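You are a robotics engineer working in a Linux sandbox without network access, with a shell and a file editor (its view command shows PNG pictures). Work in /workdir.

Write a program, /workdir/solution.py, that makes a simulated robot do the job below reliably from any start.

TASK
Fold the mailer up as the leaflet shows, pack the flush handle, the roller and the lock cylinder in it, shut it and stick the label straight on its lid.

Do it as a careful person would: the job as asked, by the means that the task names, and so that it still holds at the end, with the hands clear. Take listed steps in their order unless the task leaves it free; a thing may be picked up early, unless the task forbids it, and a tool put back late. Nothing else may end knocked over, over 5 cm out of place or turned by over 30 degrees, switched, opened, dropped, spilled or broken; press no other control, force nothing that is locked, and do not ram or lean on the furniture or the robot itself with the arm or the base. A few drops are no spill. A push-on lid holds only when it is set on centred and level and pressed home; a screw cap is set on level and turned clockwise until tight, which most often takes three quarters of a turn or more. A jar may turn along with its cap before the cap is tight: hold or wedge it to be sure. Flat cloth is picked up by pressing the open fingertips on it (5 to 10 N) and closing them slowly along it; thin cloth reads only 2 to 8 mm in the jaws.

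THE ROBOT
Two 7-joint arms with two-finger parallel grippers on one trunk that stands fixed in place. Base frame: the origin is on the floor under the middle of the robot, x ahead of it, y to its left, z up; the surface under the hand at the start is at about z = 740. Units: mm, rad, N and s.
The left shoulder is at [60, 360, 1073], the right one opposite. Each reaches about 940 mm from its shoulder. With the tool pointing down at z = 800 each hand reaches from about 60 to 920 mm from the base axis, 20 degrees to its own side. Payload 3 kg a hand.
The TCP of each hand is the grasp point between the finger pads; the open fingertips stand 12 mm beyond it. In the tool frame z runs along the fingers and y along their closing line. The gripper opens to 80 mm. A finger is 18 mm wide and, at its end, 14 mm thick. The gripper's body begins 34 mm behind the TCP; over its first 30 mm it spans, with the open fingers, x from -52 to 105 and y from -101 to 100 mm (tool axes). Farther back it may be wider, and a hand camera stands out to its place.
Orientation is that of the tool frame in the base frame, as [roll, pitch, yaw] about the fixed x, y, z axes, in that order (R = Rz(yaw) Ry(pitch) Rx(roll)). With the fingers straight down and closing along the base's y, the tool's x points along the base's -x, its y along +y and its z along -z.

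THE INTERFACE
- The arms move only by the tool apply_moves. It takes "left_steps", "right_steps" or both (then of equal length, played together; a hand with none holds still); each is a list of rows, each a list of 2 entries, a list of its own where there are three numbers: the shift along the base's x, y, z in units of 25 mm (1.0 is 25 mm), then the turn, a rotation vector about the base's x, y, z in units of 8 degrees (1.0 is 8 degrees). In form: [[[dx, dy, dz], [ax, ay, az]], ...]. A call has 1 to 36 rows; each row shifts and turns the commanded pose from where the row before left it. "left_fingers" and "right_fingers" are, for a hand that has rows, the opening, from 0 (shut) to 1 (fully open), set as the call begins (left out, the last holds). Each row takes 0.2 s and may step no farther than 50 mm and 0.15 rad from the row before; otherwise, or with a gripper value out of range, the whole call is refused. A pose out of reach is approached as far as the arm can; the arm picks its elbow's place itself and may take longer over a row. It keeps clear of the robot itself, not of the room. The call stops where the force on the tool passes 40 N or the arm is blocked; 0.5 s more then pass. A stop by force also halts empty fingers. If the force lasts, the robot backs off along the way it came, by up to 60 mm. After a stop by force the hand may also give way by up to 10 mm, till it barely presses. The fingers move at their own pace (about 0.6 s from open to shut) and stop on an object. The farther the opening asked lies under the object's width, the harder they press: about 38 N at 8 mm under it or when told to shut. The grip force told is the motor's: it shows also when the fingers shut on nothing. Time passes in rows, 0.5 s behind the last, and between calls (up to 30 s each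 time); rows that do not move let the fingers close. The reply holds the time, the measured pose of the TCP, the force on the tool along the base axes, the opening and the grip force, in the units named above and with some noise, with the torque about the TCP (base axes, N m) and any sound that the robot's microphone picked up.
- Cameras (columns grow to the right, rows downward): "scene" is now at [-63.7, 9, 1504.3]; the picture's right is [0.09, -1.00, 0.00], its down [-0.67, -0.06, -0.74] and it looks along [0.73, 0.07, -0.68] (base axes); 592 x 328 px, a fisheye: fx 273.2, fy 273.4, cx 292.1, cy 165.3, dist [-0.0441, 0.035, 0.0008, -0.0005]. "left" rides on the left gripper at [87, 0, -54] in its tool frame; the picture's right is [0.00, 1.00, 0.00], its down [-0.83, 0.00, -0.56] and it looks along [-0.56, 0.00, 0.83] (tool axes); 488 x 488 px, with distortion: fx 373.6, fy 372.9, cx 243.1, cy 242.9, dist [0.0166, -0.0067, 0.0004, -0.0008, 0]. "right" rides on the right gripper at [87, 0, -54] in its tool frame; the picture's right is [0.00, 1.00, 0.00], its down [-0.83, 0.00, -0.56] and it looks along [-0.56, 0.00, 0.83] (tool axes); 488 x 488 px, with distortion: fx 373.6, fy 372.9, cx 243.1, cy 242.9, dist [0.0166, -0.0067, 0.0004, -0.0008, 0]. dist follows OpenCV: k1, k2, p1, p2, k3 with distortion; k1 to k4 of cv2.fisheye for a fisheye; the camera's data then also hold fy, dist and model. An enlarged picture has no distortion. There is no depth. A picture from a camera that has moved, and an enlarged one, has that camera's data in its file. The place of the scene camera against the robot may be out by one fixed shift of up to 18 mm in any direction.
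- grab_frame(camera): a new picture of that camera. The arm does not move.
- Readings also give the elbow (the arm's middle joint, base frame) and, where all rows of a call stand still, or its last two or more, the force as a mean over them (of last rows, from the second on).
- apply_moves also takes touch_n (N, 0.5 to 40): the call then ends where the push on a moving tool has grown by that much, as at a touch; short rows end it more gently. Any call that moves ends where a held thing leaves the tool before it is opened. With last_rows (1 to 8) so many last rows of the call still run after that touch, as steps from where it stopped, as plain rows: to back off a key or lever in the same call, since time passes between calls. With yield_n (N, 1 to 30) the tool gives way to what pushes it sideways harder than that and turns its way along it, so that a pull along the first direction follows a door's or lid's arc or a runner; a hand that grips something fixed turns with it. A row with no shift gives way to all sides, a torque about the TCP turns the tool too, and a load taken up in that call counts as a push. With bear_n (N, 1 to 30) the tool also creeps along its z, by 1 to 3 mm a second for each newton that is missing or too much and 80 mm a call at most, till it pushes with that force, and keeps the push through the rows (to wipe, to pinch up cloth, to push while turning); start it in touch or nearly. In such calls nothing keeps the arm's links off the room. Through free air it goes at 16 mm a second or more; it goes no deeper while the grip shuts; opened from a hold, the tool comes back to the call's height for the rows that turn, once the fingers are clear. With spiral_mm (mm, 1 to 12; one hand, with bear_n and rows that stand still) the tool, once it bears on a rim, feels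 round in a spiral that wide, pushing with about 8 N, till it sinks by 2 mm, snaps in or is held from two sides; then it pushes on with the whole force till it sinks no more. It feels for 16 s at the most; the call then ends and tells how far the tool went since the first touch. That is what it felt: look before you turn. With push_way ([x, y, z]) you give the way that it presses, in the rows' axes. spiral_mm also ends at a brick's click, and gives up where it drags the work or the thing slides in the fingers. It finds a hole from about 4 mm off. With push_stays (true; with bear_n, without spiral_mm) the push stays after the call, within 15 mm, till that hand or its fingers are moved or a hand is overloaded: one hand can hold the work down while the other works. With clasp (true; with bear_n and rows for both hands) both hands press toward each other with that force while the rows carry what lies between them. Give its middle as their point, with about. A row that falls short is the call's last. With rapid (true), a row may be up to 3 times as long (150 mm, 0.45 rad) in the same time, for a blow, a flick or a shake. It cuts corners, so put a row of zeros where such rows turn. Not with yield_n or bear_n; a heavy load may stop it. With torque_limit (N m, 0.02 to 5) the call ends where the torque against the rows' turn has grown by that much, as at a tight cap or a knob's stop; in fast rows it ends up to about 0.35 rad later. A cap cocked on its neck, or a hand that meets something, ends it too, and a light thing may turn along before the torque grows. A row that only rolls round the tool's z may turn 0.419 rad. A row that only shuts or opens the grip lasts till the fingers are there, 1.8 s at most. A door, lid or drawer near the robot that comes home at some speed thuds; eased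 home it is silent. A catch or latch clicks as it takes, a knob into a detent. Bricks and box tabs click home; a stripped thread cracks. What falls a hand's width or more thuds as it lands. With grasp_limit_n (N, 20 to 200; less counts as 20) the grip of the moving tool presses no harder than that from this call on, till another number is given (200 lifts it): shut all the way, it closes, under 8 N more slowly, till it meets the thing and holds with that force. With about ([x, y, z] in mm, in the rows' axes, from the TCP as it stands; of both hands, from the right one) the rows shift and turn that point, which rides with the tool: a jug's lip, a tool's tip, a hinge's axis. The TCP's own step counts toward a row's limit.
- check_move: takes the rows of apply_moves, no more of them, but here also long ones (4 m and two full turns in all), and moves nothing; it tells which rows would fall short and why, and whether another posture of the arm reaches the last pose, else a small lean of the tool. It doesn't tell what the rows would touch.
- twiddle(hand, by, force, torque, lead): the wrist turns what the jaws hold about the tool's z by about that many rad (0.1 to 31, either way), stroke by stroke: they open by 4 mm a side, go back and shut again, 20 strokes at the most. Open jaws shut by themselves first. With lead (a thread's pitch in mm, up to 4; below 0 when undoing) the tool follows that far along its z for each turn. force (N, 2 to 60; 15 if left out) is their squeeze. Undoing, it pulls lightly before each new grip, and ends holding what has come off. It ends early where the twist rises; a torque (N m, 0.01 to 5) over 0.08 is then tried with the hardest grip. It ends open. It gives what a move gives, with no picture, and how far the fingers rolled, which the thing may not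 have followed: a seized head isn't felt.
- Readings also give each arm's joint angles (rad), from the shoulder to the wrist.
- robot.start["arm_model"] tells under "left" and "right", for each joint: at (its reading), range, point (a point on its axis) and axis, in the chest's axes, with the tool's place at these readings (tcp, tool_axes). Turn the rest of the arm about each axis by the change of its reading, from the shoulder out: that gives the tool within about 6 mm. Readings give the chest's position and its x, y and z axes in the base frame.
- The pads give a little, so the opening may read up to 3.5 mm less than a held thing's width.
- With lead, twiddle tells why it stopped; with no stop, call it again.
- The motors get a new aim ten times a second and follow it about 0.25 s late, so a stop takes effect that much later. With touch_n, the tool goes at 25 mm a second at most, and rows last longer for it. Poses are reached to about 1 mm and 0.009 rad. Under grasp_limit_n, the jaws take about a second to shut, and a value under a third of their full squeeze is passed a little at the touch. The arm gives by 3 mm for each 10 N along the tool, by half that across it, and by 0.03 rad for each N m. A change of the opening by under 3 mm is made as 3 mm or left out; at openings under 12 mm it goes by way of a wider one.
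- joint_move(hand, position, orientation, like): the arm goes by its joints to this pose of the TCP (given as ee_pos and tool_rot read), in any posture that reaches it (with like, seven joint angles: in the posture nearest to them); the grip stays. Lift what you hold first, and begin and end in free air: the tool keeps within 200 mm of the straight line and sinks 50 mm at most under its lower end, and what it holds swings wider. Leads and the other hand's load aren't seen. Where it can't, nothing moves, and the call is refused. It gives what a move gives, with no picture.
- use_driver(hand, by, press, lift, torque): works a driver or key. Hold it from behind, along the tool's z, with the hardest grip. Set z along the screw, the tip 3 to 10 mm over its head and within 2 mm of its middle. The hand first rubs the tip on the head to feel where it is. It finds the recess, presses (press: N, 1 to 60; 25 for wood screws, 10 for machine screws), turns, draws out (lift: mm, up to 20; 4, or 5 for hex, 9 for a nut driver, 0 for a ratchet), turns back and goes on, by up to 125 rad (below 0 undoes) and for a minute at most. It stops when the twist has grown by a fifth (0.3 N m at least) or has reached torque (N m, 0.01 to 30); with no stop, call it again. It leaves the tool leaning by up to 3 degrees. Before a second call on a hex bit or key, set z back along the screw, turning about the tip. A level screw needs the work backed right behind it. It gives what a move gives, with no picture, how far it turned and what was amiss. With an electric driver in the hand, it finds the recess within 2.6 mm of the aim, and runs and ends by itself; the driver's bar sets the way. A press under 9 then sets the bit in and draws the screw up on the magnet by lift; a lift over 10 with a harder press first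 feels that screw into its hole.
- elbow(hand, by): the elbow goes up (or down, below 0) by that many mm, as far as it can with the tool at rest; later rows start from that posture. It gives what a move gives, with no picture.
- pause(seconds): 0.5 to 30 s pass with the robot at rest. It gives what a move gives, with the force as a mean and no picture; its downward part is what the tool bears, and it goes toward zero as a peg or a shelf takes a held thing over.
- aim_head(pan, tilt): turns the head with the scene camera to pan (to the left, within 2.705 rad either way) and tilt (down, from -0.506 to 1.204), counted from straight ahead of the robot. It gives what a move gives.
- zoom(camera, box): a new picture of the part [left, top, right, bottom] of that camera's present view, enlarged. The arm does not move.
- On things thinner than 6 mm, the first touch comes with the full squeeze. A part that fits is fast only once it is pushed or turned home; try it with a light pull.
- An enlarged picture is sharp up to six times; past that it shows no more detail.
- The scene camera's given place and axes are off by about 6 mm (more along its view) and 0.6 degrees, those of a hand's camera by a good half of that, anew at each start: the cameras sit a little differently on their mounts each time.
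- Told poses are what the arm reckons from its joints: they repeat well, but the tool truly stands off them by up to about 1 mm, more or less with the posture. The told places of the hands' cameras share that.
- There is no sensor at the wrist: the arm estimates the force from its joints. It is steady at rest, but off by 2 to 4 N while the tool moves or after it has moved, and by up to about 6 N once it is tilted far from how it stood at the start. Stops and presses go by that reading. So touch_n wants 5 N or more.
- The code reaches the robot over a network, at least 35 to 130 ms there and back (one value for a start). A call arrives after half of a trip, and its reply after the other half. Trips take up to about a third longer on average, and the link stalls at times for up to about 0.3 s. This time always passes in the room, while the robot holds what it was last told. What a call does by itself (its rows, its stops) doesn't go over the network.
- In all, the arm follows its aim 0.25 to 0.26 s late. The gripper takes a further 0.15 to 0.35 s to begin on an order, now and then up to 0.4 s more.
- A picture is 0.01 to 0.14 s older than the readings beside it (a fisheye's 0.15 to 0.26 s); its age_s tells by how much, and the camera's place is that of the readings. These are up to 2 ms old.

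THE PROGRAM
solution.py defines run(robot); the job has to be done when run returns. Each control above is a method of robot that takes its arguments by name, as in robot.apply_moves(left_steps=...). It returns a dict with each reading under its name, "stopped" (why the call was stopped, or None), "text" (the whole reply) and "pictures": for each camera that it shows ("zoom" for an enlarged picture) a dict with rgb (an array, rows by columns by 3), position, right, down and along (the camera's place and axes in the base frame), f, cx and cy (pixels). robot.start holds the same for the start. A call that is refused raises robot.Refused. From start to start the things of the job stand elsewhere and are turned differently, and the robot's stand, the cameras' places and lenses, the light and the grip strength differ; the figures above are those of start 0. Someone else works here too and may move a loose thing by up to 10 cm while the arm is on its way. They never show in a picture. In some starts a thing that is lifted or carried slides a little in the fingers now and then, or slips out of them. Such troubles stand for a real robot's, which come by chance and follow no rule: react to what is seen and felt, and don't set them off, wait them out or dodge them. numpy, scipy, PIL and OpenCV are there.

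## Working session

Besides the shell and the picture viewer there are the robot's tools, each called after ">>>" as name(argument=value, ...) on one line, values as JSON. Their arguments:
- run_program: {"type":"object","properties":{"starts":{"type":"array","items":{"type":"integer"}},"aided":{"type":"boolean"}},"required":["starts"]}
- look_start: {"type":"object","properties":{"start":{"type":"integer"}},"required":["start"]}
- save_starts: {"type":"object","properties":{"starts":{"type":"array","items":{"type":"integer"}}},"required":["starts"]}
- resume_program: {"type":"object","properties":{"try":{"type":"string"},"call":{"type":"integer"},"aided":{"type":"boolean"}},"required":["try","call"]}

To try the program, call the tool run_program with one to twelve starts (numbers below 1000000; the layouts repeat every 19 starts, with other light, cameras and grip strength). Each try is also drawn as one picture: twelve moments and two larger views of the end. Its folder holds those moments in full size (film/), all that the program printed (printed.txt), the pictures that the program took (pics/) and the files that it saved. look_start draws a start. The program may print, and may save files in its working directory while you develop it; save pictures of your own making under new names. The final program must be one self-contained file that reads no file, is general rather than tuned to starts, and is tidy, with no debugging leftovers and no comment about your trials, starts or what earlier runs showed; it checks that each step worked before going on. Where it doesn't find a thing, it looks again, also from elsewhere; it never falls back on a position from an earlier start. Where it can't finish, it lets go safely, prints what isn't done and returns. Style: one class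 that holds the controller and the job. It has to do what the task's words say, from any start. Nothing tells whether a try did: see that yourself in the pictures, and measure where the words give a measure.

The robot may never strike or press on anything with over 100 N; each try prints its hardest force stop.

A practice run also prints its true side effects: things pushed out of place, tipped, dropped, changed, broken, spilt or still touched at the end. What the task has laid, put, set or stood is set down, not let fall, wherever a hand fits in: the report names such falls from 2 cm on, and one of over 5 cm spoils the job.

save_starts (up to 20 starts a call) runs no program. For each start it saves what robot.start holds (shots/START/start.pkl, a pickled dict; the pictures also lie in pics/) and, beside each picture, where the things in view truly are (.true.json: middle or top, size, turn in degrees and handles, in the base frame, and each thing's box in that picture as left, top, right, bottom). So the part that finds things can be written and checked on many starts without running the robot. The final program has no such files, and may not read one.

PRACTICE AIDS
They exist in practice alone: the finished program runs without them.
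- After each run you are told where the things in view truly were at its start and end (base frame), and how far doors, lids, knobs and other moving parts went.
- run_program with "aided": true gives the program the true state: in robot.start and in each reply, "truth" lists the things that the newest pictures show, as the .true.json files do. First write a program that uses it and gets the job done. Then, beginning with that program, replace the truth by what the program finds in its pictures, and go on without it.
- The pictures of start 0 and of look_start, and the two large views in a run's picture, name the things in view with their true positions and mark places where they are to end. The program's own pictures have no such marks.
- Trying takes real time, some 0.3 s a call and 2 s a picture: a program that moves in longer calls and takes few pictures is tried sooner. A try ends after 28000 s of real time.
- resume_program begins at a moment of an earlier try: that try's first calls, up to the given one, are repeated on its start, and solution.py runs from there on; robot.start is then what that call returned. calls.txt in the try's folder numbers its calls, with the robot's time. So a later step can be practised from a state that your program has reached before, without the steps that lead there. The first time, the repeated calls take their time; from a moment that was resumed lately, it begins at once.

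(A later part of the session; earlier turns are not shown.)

```bash
cd /workdir && ls && ls src runs | tail -30
```

```text
build.py
dev.py
exp.py
lib0.py
lib1.py
mock.py
model.py
mont.py
o1.txt
o2.txt
off.py
opt1.py
pics
runs
shots
solution.py
src
start0
t.py
t1.py
v
058_start10
059_start10
060_start10
061_start10
062_start10
063_start10
064_start10
065_start10
066_start10
067_start10
068_start10
069_start10
070_start10
071_start8
072_start12
072_start8
073_start12
073_start8
074_start8
075_start8
076_start8

src:
a_geom.py
b_ctl.py
c_see.py
d_things.py
e_open.py
f_fold.py
z_dev.py
```

```bash
cd /workdir && cat src/a_geom.py src/b_ctl.py
```

```text
"""Fold a roll-end mailer with two arms, pack it, shut it and label it.

Lengths are in mm and angles in degrees. A pose is a pair (position, rotation) of a
hand's TCP. Unless said otherwise it is given in the mailer's frame: the origin lies on
the table under the middle of the mailer's base, x runs to its right, y toward its lid.
"""
import itertools

import cv2
import numpy as np
from scipy.optimize import minimize
from scipy.spatial.transform import Rotation

TABLE = 740.0
CARD = 3.0
HANDS = ('left', 'right')
SIDE = {'left': -1, 'right': 1}
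OTHER = {'left': 'right', 'right': 'left'}


def vec(*values):
    return np.array(values, float)


def sin(angle):
    return np.sin(np.radians(angle))


def cos(angle):
    return np.cos(np.radians(angle))


def wrap(angle, period=360):
    return (angle + period / 2) % period - period / 2


def turn(axis, angle):
    return Rotation.from_euler(axis, angle, degrees=True)


def axes(z, x):
    """The rotation whose z axis is z and whose x axis lies nearest to x."""
    z = np.array(z, float) / np.linalg.norm(z)
    x = np.array(x, float) - z * np.dot(x, z)
    x /= np.linalg.norm(x)
    return Rotation.from_matrix(np.stack([x, np.cross(z, x), z], 1))


def at(point, rot, spot=(0, 0, 12)):
    """The pose that brings a spot of the tool (its fingertips, if not given) to a point."""
    return np.array(point, float) - rot.apply(np.array(spot, float)), rot


def about(pose, centre, rot):
    centre = np.array(centre, float)
    return centre + rot.apply(pose[0] - centre), rot * pose[1]


def shifted(pose, dx=0.0, dy=0.0, dz=0.0):
    return pose[0] + vec(dx, dy, dz), pose[1]


def back(pose, distance):
    """The pose drawn back along the fingers."""
    return pose[0] - pose[1].apply([0, 0, distance]), pose[1]


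def corners(low, high):
    return np.array(list(itertools.product(*zip(low, high))), float)


def lattice(low, high, spacing=25):
    """Points that cover a rectangle on the table."""
    xs, ys = (np.linspace(a, b, int((b - a) / spacing) + 2) for a, b in zip(low, high))
    return np.array([(x, y, 0) for x in xs for y in ys])


def mirrored(half):
    return half + [(-x, y) for x, y in reversed(half)]


def blank_panels():
    """name: (parent, a point of its crease, the axis that folds it up, its flat outline)"""
    panels = {
        'base': (None, None, None, mirrored([(108.3, -56.5), (108.3, 56.5)])),
        'front': ('base', (0, -56.5), (-1, 0), mirrored([(104.8, -115.5), (104.8, -56.5)])),
        'back': ('base', (0, 56.5), (1, 0), mirrored([(104.8, 56.5), (104.8, 115.5)])),
        'lid': ('back', (0, 115.5), (1, 0), mirrored([(97, 115.5), (97, 225)])),
        'tuck': ('lid', (0, 225), (1, 0),
                 mirrored([(91.5, 225), (91, 256), (88, 267), (80, 274.5), (69, 277)])),
    }
    ear = [(104.8, 58.5), (156, 60), (156, 97), (131, 111), (104.8, 113.5)]
    sides = {
        'back ear': ('back', 104.8, ear),
        'front ear': ('front', 104.8, [(x, -y) for x, y in ear]),
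        'outer': ('base', 108.3, [(108.3, -57.5), (167.3, -57.5), (167.3, 57.5), (108.3, 57.5)]),
        'top': ('outer', 167.3, [(167.3, -54), (174.2, -54), (174.2, 54), (167.3, 54)]),
        'inner': ('top', 174.2, [(174.2, -53.5), (230.5, -51.5), (230.5, 51.5), (174.2, 53.5)]),
        'wing': ('lid', 97, [(97, 117), (107, 120.5), (120.5, 130), (136, 147.5), (146, 165),
                             (146, 201.5), (97, 216)]),
    }
    for hand, s in SIDE.items():
        for name, (parent, crease, outline) in sides.items():
            parent = parent if parent in panels else f'{hand} {parent}'
            panels[f'{hand} {name}'] = (parent, (s * crease, 0), (0, -s),
                                        [(s * x, y) for x, y in outline])
    return panels


def rim_of(outline, spacing=5.0):
    """Points along an outline, and the direction of the outline at each."""
    outline = np.array(outline, float)
    points, ways = [], []
    for start, end in zip(outline, np.roll(outline, -1, 0)):
        length = np.linalg.norm(end - start)
        count = max(1, int(length / spacing))
        points += [start + (end - start) * (i + 0.5) / count for i in range(count)]
        ways += [(end - start) / length] * count
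    return np.array(points), np.array(ways)


PANELS = blank_panels()
CREASES = [name for name in PANELS if name != 'base']
RIMS = {name: rim_of(panel[3]) for name, panel in PANELS.items()}
BLANK = np.array([(x, y, 0) for panel in PANELS.values() for x, y in panel[3]])


def panel_frames(state):
    """Rotation matrix and shift that take each flat panel to its place in the base frame."""
    c, s = cos(state['yaw']), sin(state['yaw'])
    frames = {'base': (np.array([[c, -s, 0], [s, c, 0], [0, 0, 1]]),
                       vec(state['x'], state['y'], TABLE + CARD / 2))}
    for name in CREASES:
        parent, (px, py), (ax, ay), _ = PANELS[name]
        cross = np.array([[0, 0, ay], [0, 0, -ax], [-ay, ax, 0]], float)
        rot = np.eye(3) + sin(state[name]) * cross + (1 - cos(state[name])) * cross @ cross
        crease = vec(px, py, 0)
        parent_rot, parent_shift = frames[parent]
        frames[name] = parent_rot @ rot, parent_shift + parent_rot @ (crease - rot @ crease)
    return frames


def panel_points(frames, name, points, face=0):
    """Points of a flat panel in the base frame; face is 1 inside, -1 outside, 0 between."""
    rot, shift = frames[name]
    return np.array(points, float) @ rot[:, :2].T + shift + rot[:, 2] * face * CARD / 2


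def hand_boxes(opening):
    """Boxes (low corner, high corner) in the tool frame that hold a hand, fingers first."""
    boxes = []
    for s in (-1, 1):
        for thick, z0, z1 in ((14, -7, 12), (24, -34, -7)):
            y0, y1 = sorted((s * opening / 2, s * (opening / 2 + thick)))
            boxes.append(((-10, y0, z0), (10, y1, z1)))
    return boxes + [((-22, -101, -66), (22, 101, -34)), ((-32, -101, -100), (32, 101, -48)),
                    ((-52, -18, -86), (-28, 18, -42)), ((28, -15, -85), (112, 15, -42)),
                    ((-50, -50, -230), (50, 50, -100))]


def project(camera, points):
    """Pixel and depth of points of the base frame."""
    local = (np.asarray(points, float) - camera['position']) @ camera['axes']
    depth = local[..., 2]
    a, b = (local[..., i] / np.maximum(depth, 1e-3) for i in (0, 1))
    square = a * a + b * b
    if camera.get('model') == 'fisheye':
        radius = np.sqrt(square) + 1e-12
        angle = np.arctan(radius)
        gain = angle * np.polyval([*camera['dist'][::-1], 1], angle ** 2) / radius
        a, b = a * gain, b * gain
    elif camera.get('dist') is not None:
        k1, k2, p1, p2, k3 = camera['dist']
        gain = np.polyval([k3, k2, k1, 1], np.minimum(square, 1.5))
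        a, b = (a * gain + 2 * p1 * a * b + p2 * (square + 2 * a * a),
                b * gain + 2 * p2 * a * b + p1 * (square + 2 * b * b))
    return np.stack([camera['f'] * a + camera['cx'],
                     camera.get('fy', camera['f']) * b + camera['cy']], -1), depth


def sample(image, pixels, outside=0.0):
    """An image's values at an array (rows, columns, 2) of pixels."""
    pixels = np.clip(pixels, -1e4, 1e4).astype(np.float32)
    return cv2.remap(image, pixels[..., 0], pixels[..., 1], cv2.INTER_LINEAR,
                     borderValue=(outside,) * 4)


def fill(mask, pixels, convex=False):
    """Paint a polygon, or the hull of some pixels, into a mask."""
    pixels = np.round(np.clip(pixels, -1e4, 1e4) * 16).astype(np.int32)
    cv2.fillPoly(mask, [cv2.convexHull(pixels) if convex else pixels], 1, shift=4)


def chroma(rgb, blur=0.8):
    """Redness and yellowness, which shadows hardly change, and the log of the brightness."""
    log = np.log(cv2.GaussianBlur(rgb.astype(np.float32), (0, 0), blur) + 4)
    return np.stack([log[..., 0] - log[..., 1], log[..., 1] - log[..., 2], log[..., 1]], -1)


BALL = np.array([v / np.linalg.norm(v) for v in corners((-1, -1, -1), (1, 1, 1))]
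                + [*np.eye(3), *-np.eye(3)])
CARD_TINT = vec(0.12, 0.125)
CELL = 4.0
MAP = np.stack(np.meshgrid(np.arange(120, 960, CELL), np.arange(-760, 560, CELL), indexing='ij'), -1)
ACROSS = axes([0, 0, -1], [0, -1, 0])
ALONG = {hand: axes([0, 0, -1], [s, 0, 0]) for hand, s in SIDE.items()}
NEUTRAL = axes([0, 0, -1], [-1, 0, 0])
ITEMS = {'flush handle': (110, 32, 17), 'roller': (82, 23, 17), 'lock cylinder': (60, 32, 14)}
# width in the jaws, whether it is taken by its length, how far from its middle
GRIPS = {'flush handle': (32, False, 20), 'roller': (23, False, 0), 'lock cylinder': (60, True, 0)}
CAMERA_PLACE, CAMERA_VIEW = vec(87, 0, -54), vec(-0.56, 0, 0.83)
HAND_POINTS = np.concatenate([lattice((-32, -101), (32, 101)), lattice((-52, -18), (112, 18))])
BLANK_POINTS = np.array([(x, y, 0) for points, _ in RIMS.values() for x, y in points[::4]] + list(BLANK))
WORK_LANES = lattice((-305, -60), (305, 125))
SQUEEZE_LANES = np.concatenate([lattice((-365, -34), (365, 34)), lattice((-282, -112), (282, 54))])
PIVOT = vec(0, 40, 0)
FRONT_CREASE, BACK_CREASE, LID_CREASE = vec(0, -56.5, 1.5), vec(0, 56.5, 1.5), vec(0, 56.5, 60.5)
LABEL = (76, 90)
LABEL_HEIGHT = 75.0


def item_extent(name):
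    """Half the length and width that an item may take up, the roller's wheels included."""
    return vec(49, 20) if name == 'roller' else vec(*ITEMS[name][:2]) / 2


class Trouble(Exception):
    """A step did not go as it should."""


class MailerJob:
    """The controller and the job."""

    def __init__(self, robot):
        self.robot = robot
        self.reading = robot.start
        self.aim = {hand: self.measured(hand) for hand in HANDS}
        self.home = {hand: list(robot.start[hand + '_joint angles']) for hand in HANDS}
        self.state = {'x': 480.0, 'y': -50.0, 'yaw': -90.0, **dict.fromkeys(CREASES, 0.0),
                      **{(camera, i): 0.0 for camera in ('scene', *HANDS) for i in range(6)}}
        self.error = {}
        self.table_tint = {}
        self.table_light = {}
        self.items = {}
        self.sounds = ''
        self.overview = None
        self.work_in(0, 0, -90)

    # ---- moving

    def work_in(self, x, y, yaw):
        """Give poses in the frame of a thing that stands at this place on the table."""
        self.origin, self.heading = vec(x, y, TABLE), turn('z', yaw)

    def work_on_mailer(self):
        self.work_in(self.state['x'], self.state['y'], self.state['yaw'])

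    def to_base(self, pose):
        return self.origin + self.heading.apply(pose[0]), self.heading * pose[1]

    def to_work(self, pose):
        return self.heading.inv().apply(pose[0] - self.origin), self.heading.inv() * pose[1]

    def measured(self, hand):
        return (np.array(self.reading[hand + '_ee_pos'], float),
                Rotation.from_euler('xyz', self.reading[hand + '_tool_rot']))

    def now(self, hand):
        return self.to_work(self.aim[hand])

    def opening(self, hand):
        return self.reading[hand + '_opening']

    def force(self, hand):
        return self.heading.inv().apply(self.reading[hand + '_force'])

    def rows(self, hand, poses):
        """The rows that lead a hand from its aim through poses of the base frame."""
        return [[((after[0] - before[0]) / 25).tolist(),
                 ((after[1] * before[1].inv()).as_rotvec(degrees=True) / 8).tolist()]
                for before, after in zip([self.aim[hand], *poses], poses)]

    def spread(self, paths, step, spin):
        """Both hands' paths in the base frame, equally long and cut into short steps."""
        paths = {hand: [self.to_base(pose) for pose in (path if isinstance(path, list) else [path])]
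                 for hand, path in paths.items()}
        length = max(map(len, paths.values()), default=1)
        last, poses = dict(self.aim), {hand: [] for hand in HANDS}
        for i in range(length):
            goal = {hand: paths[hand][min(i, len(paths[hand]) - 1)] if hand in paths else last[hand]
                    for hand in HANDS}
            shift = {hand: goal[hand][0] - last[hand][0] for hand in HANDS}
            twist = {hand: (goal[hand][1] * last[hand][1].inv()).as_rotvec() for hand in HANDS}
            count = int(np.ceil(max(1, *(np.linalg.norm(v) / step for v in shift.values()),
                                    *(np.linalg.norm(v) / spin for v in twist.values()))))
            for hand in HANDS:
                poses[hand] += [(last[hand][0] + shift[hand] * share,
                                 Rotation.from_rotvec(twist[hand] * share) * last[hand][1])
                                for share in np.arange(1, count + 1) / count]
            last = goal
        return poses

    def move(self, paths=None, jaws=None, step=40, spin=0.13, wait=0, strict=True):
        """Lead hands along paths (hand: a pose or a list of poses) with these jaw openings.

        wait adds still rows at the end. A move that is stopped or falls short raises
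        Trouble, or returns False if it is not strict.
        """
        poses = self.spread(paths or {}, step, spin)
        fingers = {hand + '_fingers': width / 80 for hand, width in (jaws or {}).items()}
        for hand in HANDS:
            poses[hand] += poses[hand][-1:] * wait
        for first in range(0, len(poses['left']), 36):
            part = {hand: poses[hand][first:first + 36] for hand in HANDS}
            self.take(self.robot.apply_moves(
                **{hand + '_steps': self.rows(hand, part[hand]) for hand in HANDS}, **fingers))
            self.aim, fingers = {hand: part[hand][-1] for hand in HANDS}, {}
            lag = max(np.linalg.norm(self.measured(hand)[0] - self.aim[hand][0]) for hand in HANDS)
            if self.reading['stopped'] or lag > 14:
                self.aim = {hand: self.measured(hand) for hand in HANDS}
                if strict:
                    raise Trouble(self.reading['stopped'] or 'a hand fell short of its way')
                return False
        return True

    def take(self, reading):
        self.reading = reading
        self.sounds += ' '.join(line for line in reading['text'].splitlines() if 'heard' in line)

    def settle(self, *hands):
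        """In free air, take a hand's aim from where it is, so that no error adds up."""
        for hand in hands:
            self.aim[hand] = self.measured(hand)

    def can_reach(self, paths):
        poses = self.spread(paths, 1e4, 1.5)
        reply = self.robot.check_move(**{hand + '_steps': self.rows(hand, poses[hand]) for hand in HANDS})
        return not any(reply.get(hand + ' hand would fall short') for hand in HANDS)

    def route(self, hand, goal, height):
        """Up, across with all of the hand over a height, and down; the wrist never winds up."""
        ends = [self.aim[hand], self.to_base(goal)]
        rolls, leans = [], []
        for _, rot in ends:
            x, y, z, w = (rot * NEUTRAL.inv()).as_quat()
            rolls.append(wrap(2 * np.degrees(np.arctan2(z, w))))
            leans.append((rot * NEUTRAL.inv() * turn('z', -rolls[-1])).as_rotvec())
        hull = np.concatenate([corners(*box) for box in hand_boxes(80)])
        poses = []
        for share in np.linspace(0, 1, 5):
            position, roll, lean = (a + (b - a) * share for a, b in ([p for p, _ in ends], rolls, leans))
            rot = Rotation.from_rotvec(lean) * turn('z', roll) * NEUTRAL
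            lack = TABLE + height - (position + rot.apply(hull))[:, 2].min()
            poses.append(self.to_work(shifted((position, rot), dz=max(lack, 0))))
        return poses + [goal]

    def travel(self, goals, jaws=None, height=None):
        """Take hands to poses in free air, over the mailer and whatever else stands about."""
        if height is None:
            frames = panel_frames(self.state)
            tallest = max(panel_points(frames, name, panel[3])[:, 2].max() for name, panel in PANELS.items())
            height = max(tallest - TABLE, LABEL_HEIGHT) + 25
        self.move({hand: self.route(hand, goal, height) for hand, goal in goals.items()}, jaws)
        self.settle(*goals)

    def park(self, *hands):
        """Take hands to the mailer's sides, where they hide nothing."""
        self.work_on_mailer()
        self.travel({hand: self.to_work((vec(480, self.state['y'] - SIDE[hand] * 400, TABLE + 230), NEUTRAL))
                     for hand in hands})

    def pinch(self, hand, pose, opening=36, distance=70):
        """Come at a panel along the fingers and shut them on it."""
        self.travel({hand: back(pose, distance)}, {hand: opening})
        self.move({hand: pose}, step=20)
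        self.move(jaws={hand: 0}, wait=2)
        if not 0.8 < self.opening(hand) < 9:
            self.let_go(hand, opening, distance)
            raise Trouble('the fingers missed the card')

    def let_go(self, hand, opening=30, distance=70):
        self.move(jaws={hand: opening}, wait=2)
        self.move({hand: back(self.now(hand), distance)}, step=20)
```

```bash
cd /workdir && cat src/f_fold.py src/z_dev.py exp.py build.py
```

```text
    # ---- folding the tray

    @staticmethod
    def both(pose, *ways):
        return {hand: [pose(hand, *values) for values in zip(*ways)] for hand in HANDS}

    def bend_pair(self, crease, length, y, top, opening, last_tilt=0, lean=0):
        """Squeeze two opposite flaps by their edges, lift them and bend them over to top.

        On the way up the fingers slope outward, so that neither flap can lag behind.
        """
        def pose(hand, x, z, angle=0):
            s = SIDE[hand]
            tilt = np.interp(angle, (20, 50, 90, 130), (0, 20, 20, last_tilt))
            rot = turn('y', s * tilt) * turn('x', -lean) * ACROSS
            return at((s * x, y, z + 4), rot, (-5 * np.sign(lean), s * (opening / 2 + 14), 8))

        def arc(hand, angle):
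            if angle <= 55:
                return pose(hand, crease + length * cos(angle) + 1.5 * sin(angle) - 1,
                            length * sin(angle) - 3.5, angle)
            return pose(hand, crease + (length - 12) * cos(angle) + 1.5 * sin(angle),
                        1.5 + (length - 12) * sin(angle) - 1.5 * cos(angle), angle)

        edge = crease + length
        self.travel({hand: pose(hand, edge + 8, 12) for hand in HANDS}, dict.fromkeys(HANDS, opening))
        self.move(self.both(pose, (edge + 7, edge - 4.2), (0.7, 0.7)), step=3, wait=1)
        self.move(self.both(pose, (edge - 4.7, edge - 7), (10, 19)), step=2.5)
        self.move(self.both(arc, (35, 40, 45, 50, 55, 72, 80, 90)), step=5)
        self.move(self.both(arc, np.linspace(90, top, 8)[1:]), step=8, wait=50)
        self.move(self.both(arc, np.linspace(top, 100, 5)[1:]), step=12)
        self.move(self.both(pose, (crease, crease + 20), (75, 120), (100, 130)), step=12)
        self.park(*HANDS)

    def raise_handles(self):
        """Stand both inner walls up: they serve as handles from here on."""
        self.bend_pair(174.2, 55.8, 0, 172, 20)
        self.look({f'{hand} {name}': angle for hand in HANDS for name, angle in (('inner', 88), ('top', 6))})

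    def rock_forward(self, work):
        """Carry the blank to its place by the handles, and tip it up onto its front wall."""
        def grip(hand, angle=0):
            pose = (vec(SIDE[hand] * 175.5, 25, 42), turn('x', -38) * ACROSS)
            return shifted(about(pose, FRONT_CREASE, turn('x', angle)), dz=-min(0.5, angle / 40))

        self.travel({hand: back(grip(hand), 45) for hand in HANDS}, dict.fromkeys(HANDS, 36))
        self.move({hand: grip(hand) for hand in HANDS}, step=20)
        self.move(jaws=dict.fromkeys(HANDS, 0), wait=2)
        lifted = {hand: shifted(grip(hand), dz=4) for hand in HANDS}
        self.move(lifted)
        start = self.mailer_place()
        way = np.linspace(start, vec(*work[:2], start[2] + wrap(work[2] - start[2])), 5)[1:]
        self.move({hand: [self.to_work((self.placed(lifted[hand][0], place), turn('z', place[2]) * lifted[hand][1]))
                          for place in way] for hand in HANDS}, step=20, spin=0.05)
        self.state.update(x=work[0], y=work[1], yaw=work[2])
        self.work_on_mailer()
        angles = np.linspace(0, 85, 10)
        self.move(self.both(grip, angles), wait=50)
        self.move(self.both(grip, angles[-2::-1]), wait=1)
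        self.move(jaws=dict.fromkeys(HANDS, 30), wait=2)
        self.move({hand: shifted(grip(hand), dz=70) for hand in HANDS}, step=20)
        self.park(*HANDS)
        self.look({'front': 48})

    def raise_back_ears(self):
        self.bend_pair(104.8, 51.2, 76, 143, 40, last_tilt=15, lean=22)
        self.look({f'{hand} back ear': 86 for hand in HANDS})

    def bend_front_wall(self):
        """Pinch the front wall by its top edge and bend it inward as far as the hand can go."""
        def pose(angle):
            up = vec(0, -cos(angle), sin(angle))
            return at(FRONT_CREASE + (35, 0, 0) + 40.5 * up, axes(-up, (1, 0, 0)))

        self.pinch('right', pose(55), 36, 50)
        self.move({'right': [pose(angle) for angle in np.linspace(58, 126, 12)[1:]]}, wait=120)
        self.move({'right': [pose(angle) for angle in np.linspace(126, 76, 8)[1:]]}, wait=1)
        self.let_go('right')
        self.park('right')
        self.look({'front': 74})

    def hold_handle(self, hand):
        s = SIDE[hand]
        self.pinch(hand, about((vec(s * 175.5, 0, 42), ACROSS), (s * 175.2, 0, 2), turn('y', s * 12)), 44, 60)

    @staticmethod
    def on_ear(hand, end, wall, ear, height, out, slant, dz=0.0):
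        """A pinch on an ear (end -1: front, 1: back) while its wall and it stand at these angles."""
        s = SIDE[hand]
        up, inward = vec(0, end * cos(wall), sin(wall)), vec(0, -end * sin(wall), cos(wall))
        along = cos(ear) * vec(s, 0, 0) + sin(ear) * inward
        return (vec(s * 104.8, end * 56.5, 1.5 + dz) + height * up + out * along,
                axes(-cos(slant) * up - sin(slant) * along, cos(slant) * along - sin(slant) * up))

    def crank_front_wall(self):
        """Turn the right front ear outward, and use it as a crank to overbend the front wall."""
        start = self.state['front']

        def pose(wall, ear):
            return self.on_ear('right', -1, wall, ear, 44, 34, 23, -1.0 * (wall > start + 5))

        way = [(82, -10), (87, -25), (90, -45), (92, -65), (96, -80), (105, -96)]
        bend = [(wall, -96) for wall in np.linspace(105, 145, 8)]
        self.pinch('right', pose(start, 0))
        self.move({'right': [pose(*angles) for angles in way + bend[1:]]}, wait=80)
        self.move({'right': [pose(*angles) for angles in bend[-2::-1] + way[-2:0:-1] + [(85, 0), (85, 20), (85, 0)]]},
                  wait=2)
        self.let_go('right')
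        self.park('right')
        self.look({'front': 85, 'right front ear': 0})

    def fold_front_ear(self, hand):
        s, wall = SIDE[hand], self.state['front']
        up, inward = vec(0, -cos(wall), sin(wall)), vec(0, sin(wall), cos(wall))

        def pose(angle):
            along = cos(angle) * vec(s, 0, 0) + sin(angle) * inward
            return at(FRONT_CREASE + (s * 104.8, 0, 0) + 39 * along + 27 * up, axes(-up, -along))

        self.pinch(hand, pose(0), 36, 75)
        self.move({hand: [pose(angle) for angle in np.linspace(0, 138, 20)[1:]]}, wait=60)
        self.move({hand: [pose(angle) for angle in np.linspace(138, 80, 9)[1:]]})
        self.let_go(hand, 24)
        self.state[f'{hand} front ear'] = 80

    def fold_front(self):
        self.hold_handle('left')
        self.crank_front_wall()
        self.fold_front_ear('right')
        self.let_go('left', 44, 60)
        self.park(*HANDS)
        self.look({'right front ear': 80})
        self.hold_handle('right')
        self.fold_front_ear('left')
        self.park('left')
        self.look({'left front ear': 80})

    def raise_back_wall(self):
        """Lift the back wall by its left ear; the left hand then holds it upright."""
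        ear = self.state['left back ear']

        def first(wall):
            return self.on_ear('left', 1, wall, ear, 27, 38, 44, -min(1.5, wall / 13))

        self.pinch('left', first(0))
        self.move({'left': [first(wall) for wall in np.linspace(0, 58, 9)[1:]]}, wait=40)
        self.move({'left': [first(wall) for wall in np.linspace(58, 33, 5)[1:]]})
        self.let_go('left')
        self.state['back'] = 29
        self.park('left')
        self.look({'back': 29, 'left back ear': ear})
        start, ear = self.state['back'], self.state['left back ear']

        def second(share):
            return self.on_ear('left', 1, start + (90 - start) * share, ear + (68 - ear) * share,
                               35, 43, 10, -5 * min(1, 3 * share))

        self.pinch('left', second(0), 36, 60)
        self.move({'left': [second(share) for share in np.linspace(0, 1, 9)[1:]]}, wait=2)
        self.state.update({'back': 90, 'left back ear': 68})

    def lift_outer_wall(self, hand):
        """With the handle in hand, bend the outer wall up so that a finger fits under it."""
        s = SIDE[hand]

        def pose(wall, handle, pull=0.0):
            x = 108.3 + 59 * cos(wall) + 6.9 * cos(wall + 6) + 40.5 * cos(handle) - pull
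            z = 1.5 + 59 * sin(wall) + 6.9 * sin(wall + 6) + 40.5 * sin(handle)
            return vec(s * x, 0, z), turn('y', s * (90 - handle)) * ACROSS

        self.move({hand: [pose(wall, 78 + 0.48 * wall, min(2, wall / 7.5))
                          for wall in np.linspace(0, 50, 9)[1:]]}, wait=20)
        self.move({hand: [pose(wall, 102) for wall in np.linspace(50, 27, 4)[1:]]})
        self.let_go(hand, 50, 60)
        self.state[f'{hand} outer'] = 25

    def roll_side(self, hand):
        """Push the outer wall upright and squeeze the inner one down over the ears till it clicks."""
        s = SIDE[hand]

        def pose(x, z, tilt, opening):
            return at((s * x, -8, z), turn('y', s * tilt) * ACROSS, (0, -s * opening / 2, 12))

        def under(wall):
            if wall < 52:
                return pose(103.7 + 66 * cos(wall), 66 * sin(wall) - 7.6, 38, 80)
            radius = 56 - (wall - 52) / 7.6
            return pose(108.3 + radius * cos(wall) + 1.5 * sin(wall), 1.5 + radius * sin(wall) - 1.5 * cos(wall), 38, 80)

        start = pose(182, 11, 38, 80)
        self.move({hand: back(shifted(start, dz=10), 70)}, {hand: 80})
        self.move({hand: [back(shifted(start, dz=5), 20), start]}, step=15)
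        self.move({hand: [under(wall) for wall in np.linspace(27, 90, 12)]}, step=8)
        self.move({hand: pose(110.8, 52, 38, 44)}, {hand: 44}, step=6, wait=2)
        self.move({hand: [pose(110.8, 52, 15, 44), pose(110.8, 46, 0, 44)]}, step=6, spin=0.08)
        for opening, z in ((37, 38), (30, 31), (23, 27), (17, 25), (12, 24)):
            self.move({hand: pose(110.3, z, 0, opening)}, {hand: opening}, wait=2, strict=False)
        self.sounds = ''
        for push, opening in ((20, 12), *((20, 0), (26, 10), (30, 0), (30, 13)) * 3):
            self.take(self.robot.apply_moves(**{hand + '_steps': [[[0] * 3] * 2] * 10, hand + '_fingers': opening / 80},
                                             bear_n=push, push_stays=True))
            if 'click' in self.sounds:
                break
        self.settle(hand)
        self.move({hand: shifted(self.now(hand), dz=8)}, {hand: 24}, wait=2, strict=False)
        self.move({hand: shifted(self.now(hand), dz=60)}, step=20)
        if 'click' not in self.sounds:
            raise Trouble(f'the {hand} wall did not click home')
        self.state.update({f'{hand} {name}': 90 for name in ('outer', 'top', 'inner', 'front ear', 'back ear')}, front=89)

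    def hold_front(self, hand, x=68, z=50, lean=30):
        self.pinch(hand, (vec(SIDE[hand] * x, -57.5, z), turn('y', SIDE[hand] * lean) * ALONG[hand]), 30, 60)

    def fold_sides(self):
        self.raise_back_wall()
        self.lift_outer_wall('right')
        self.roll_side('right')
        self.let_go('left', 30, 60)
        self.park(*HANDS)
        self.look({'back': 88, 'left back ear': 80})
        self.hold_front('right')
        self.hold_handle('left')
        self.lift_outer_wall('left')
        self.roll_side('left')
        self.move({'left': (vec(-160, -8, 150), turn('y', -20) * ACROSS)})
        self.park('left')
        self.look({'back': 90, 'lid': 0})


import pickle, base64, zlib, time, traceback
np.set_printoptions(precision=1, suppress=True, linewidth=200)


class Counter:
    def __init__(s, robot, n): s._r = robot; s.n = n; s.truth = {}; s.start = robot.start; s.Refused = robot.Refused; s.upd(robot.start)
    def upd(s, r):
        s.fresh = {t['name']: t for t in r.get('truth') or []}; s.truth.update(s.fresh)
    def __getattr__(s, name):
        def call(**k):
            s.n += 1; r = getattr(s._r, name)(**k)
            if name in ('zoom', 'grab_frame'): s.upd(r)
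            if name == 'check_move': s.check = ' '.join('%s: %s' % (h, str(r.get(h + ' hand would fall short'))[:110]) for h in HANDS if r.get(h + ' hand would fall short'))
            return r
        return call


def true_name(n): return 'mailer ' + {'front': 'front wall', 'back': 'back wall', 'tuck': 'tuck flap'}.get(n, n.replace('wing', 'lid wing').replace('outer', 'outer wall').replace('inner', 'inner wall').replace('top', 'wall top'))
def short(n): return n.replace('left ', 'L').replace('right ', 'R').replace('front ear', 'fe').replace('back ear', 'be')


class Dev(MailerJob):
    KEEP = ('state', 'aim', 'home', 'table_tint', 'table_light', 'items', 'overview', 'label', 'edge', 'table', 'room', 'head_room', 'origin', 'heading', 'way', 'work', 'shown', 'memo')
    shown = {}

    def st(s, tag):
        print('  [%d] %s' % (s.robot.n, tag), ' | '.join('%s p%s e%s F%s o%.1f' % (h[0], s.to_work(s.measured(h))[0].round(), s.heading.inv().apply(s.measured(h)[0] - s.aim[h][0]), s.force(h).round(), s.opening(h)) for h in HANDS))

    def take(s, r):
        super().take(r)
        if r['stopped']: s.st('STOP ' + r['stopped'][:70])
        for l in r['text'].splitlines():
            if 'short' in l or 'reach' in l: print('  [%d] !' % s.robot.n, l[:200])
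        s.last_aim = None
        if 'heard' in r['text']: print('  [%d]' % s.robot.n, [l for l in r['text'].splitlines() if 'heard' in l][0][:60])

    def move(s, paths=None, *a, **k):
        ok = super().move(paths, *a, **k)
        lag = max(np.linalg.norm(s.measured(h)[0] - s.aim[h][0]) for h in HANDS)
        if lag > 9 or VERBOSE: s.st('lag')
        return ok

    def rows(s, h, poses):
        s.goal = {**getattr(s, 'goal', {}), h: poses[-1]}; return super().rows(h, poses)

    def can_reach(s, p):
        ok = super().can_reach(p)
        if not ok: print('  [%d] unreachable' % s.robot.n, s.robot.check)
        return ok

    def true_state(s):
        T = s.robot.fresh; out = {n: T[true_name(n)]['now'] for n in CREASES if true_name(n) in T}
        if 'mailer' in T: out.update(x=T['mailer']['centre'][0], y=T['mailer']['centre'][1], yaw=T['mailer']['yaw'], tilt=T['mailer']['tilt'])
        return out

    def picture(s, camera, around=None):
        s.view = super().picture(camera, around); return s.view

    def ang(s, tag='', cams=('scene',)):
        t = {}
        for c in cams: s.robot.grab_frame(camera=c); t.update(s.true_state())
        loc = s.to_work((vec(t['x'], t['y'], TABLE), NEUTRAL))[0][:2] if 'x' in t else ''
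        print('  [%d] %s true:' % (s.robot.n, tag), loc, t.get('yaw'), t.get('tilt'), ' '.join('%s=%d' % (short(n), round(t[n])) for n in CREASES if n in t and abs(t[n] - s.shown.get(n, 0)) > 1.5))
        s.shown = {**s.shown, **t}

    def look(s, expected=None, **k):
        before = dict(s.state); r = super().look(expected, **k); t = s.true_state()
        pickle.dump(dict(before=before, expected=expected, true=t, reading={k: v for k, v in s.reading.items() if k not in ('pictures', 'truth')}, tint=s.table_tint, light=s.table_light,
                         view={k: v for k, v in s.view.items() if k not in ('chroma', 'card', 'hidden')}), open('look_%03d.pkl' % s.robot.n, 'wb'))
        if not t:
            print('  [%d] look' % s.robot.n, s.mailer_place(), ' '.join('%s=%d' % (short(n), round(s.state[n])) for n in CREASES if abs(s.state[n] - s.shown.get(n, 0)) > 2.5)); s.shown = dict(s.state)
            return r
        d = [wrap(s.state[k] - t[k]) for k in ('x', 'y', 'yaw')] if 'x' in t else []
        print('  [%d] look moved%s err%s' % (s.robot.n, vec(*[wrap(t.get(k, s.state[k]) - before[k]) for k in ('x', 'y', 'yaw')]), np.array(d)), 'tilt%d' % t['tilt'] if t.get('tilt') else '',
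              ' '.join('%s=%d(%+d)' % (short(n), round(t[n]), round(s.state[n] - t[n])) for n in CREASES if n in t and (abs(t[n] - s.shown.get(n, 0)) > 2.5 or abs(s.state[n] - t[n]) > 5)))
        s.shown = {**s.shown, **t}
        if USE_TRUTH:
            s.state.update({n: t[n] for n in CREASES if n in t})
            if d and (np.abs(d) > (1.3, 1.3, 0.8)).any(): s.state.update({k: t[k] for k in ('x', 'y', 'yaw')})
            s.work_on_mailer()
        return r

    def locate(s, name):
        r = super().locate(name); t = s.robot.truth.get(name)
        if t and (VERBOSE or r > 4 or np.linalg.norm(s.items[name][:2] - t['centre'][:2]) > 6):
            print('  [%d] locate' % s.robot.n, name, s.items[name], 'changed %.0f' % r, 'err', s.items[name][:2] - t['centre'][:2], '%.0f' % wrap(s.items[name][2] - t['yaw'], 180))
        return r

    def save(s, name):
        d = {k: getattr(s, k) for k in s.KEEP if hasattr(s, k)}
        if d.get('overview'): d['overview'] = {**{k: v for k, v in d['overview'].items() if k not in ('chroma', 'card', 'hidden')}, 'rgb': np.zeros(d['overview']['rgb'].shape, np.uint8)}
        d['n'] = s.robot.n
        pickle.dump(d, open('ck_%s.pkl' % name, 'wb'))


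def run(robot):
    d = pickle.loads(zlib.decompress(base64.b64decode(CHECKPOINT))) if CHECKPOINT else {'n': 0}
    job = Dev(Counter(robot, d.pop('n'))); job.__dict__.update(d)
    try: script(job)
    except Trouble as e:
        print('TROUBLE', e, ' < '.join('%s:%d' % (f.name, f.lineno) for f in traceback.extract_tb(e.__traceback__)[::-1] if f.name not in ('move', 'run', 'steps')))
        job.aim = job.goal; job.st('end'); print('  q', [np.round(job.reading[h + '_joint angles'], 2).tolist() for h in HANDS]); job.ang('end', ('scene',))


def steps(job, *names):
    for name in names:
        job.save(name); print('%s @%d t=%.0f' % (name, job.robot.n, job.reading['time']))
        if name == 'plan':
            job.way, job.work = job.plan_places(); print('  edge', job.edge, 'stage', job.way[-1], 'work', job.work, len(job.way))
        elif name == 'clear_way': job.clear_way(job.way, job.work)
        elif name == 'slide_blank': job.slide_blank(job.way); job.look()
        elif name == 'rock_forward': job.rock_forward(job.work)
        else: getattr(job, name)()
        if name == 'survey':
            pickle.dump(dict(state=job.state, tint=job.table_tint, views=[{k: v for k, v in w.items() if k not in ('chroma', 'card')} for w in job.views]), open('survey.pkl', 'wb'))
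            job.look()
    job.save('end'); print('end @%d t=%.0f' % (job.robot.n, job.reading['time']))


ALL = ['survey', 'find_things', 'plan', 'clear_way', 'slide_blank', 'raise_handles', 'rock_forward', 'raise_back_ears', 'bend_front_wall', 'fold_front', 'fold_sides']
def span(a, b=None): return ALL[ALL.index(a):ALL.index(b) + 1 if b else None]


def trace(j, cams=('scene',)):
    mv = j.move
    def move(*a, **k):
        ok = mv(*a, **k); j.st('m'); j.ang('', cams); return ok
    j.move = move
USE_TRUTH = True
def script(j):
    trace(j); steps(j, 'raise_handles'); del j.move; steps(j, *span('rock_forward'))
import sys,glob,base64,zlib,pickle
# build.py [run ckname]
ck=''
if len(sys.argv)>2:
    f=glob.glob('/workdir/runs/%s*/**/ck_%s.pkl'%(sys.argv[1],sys.argv[2]),recursive=True)[0]
    ck=base64.b64encode(zlib.compress(open(f,'rb').read())).decode(); print(f,'call',pickle.load(open(f,'rb'))['n'])
s=''.join(open(f).read() for f in sorted(glob.glob('/workdir/src/[a-g]_*.py')))+open('/workdir/src/z_dev.py').read()+'\nUSE_TRUTH = False; VERBOSE = False\n'+open('/workdir/exp.py').read()+'\nCHECKPOINT = %r\n'%ck
compile(s,'solution.py','exec'); open('/workdir/solution.py','w').write(s)
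```

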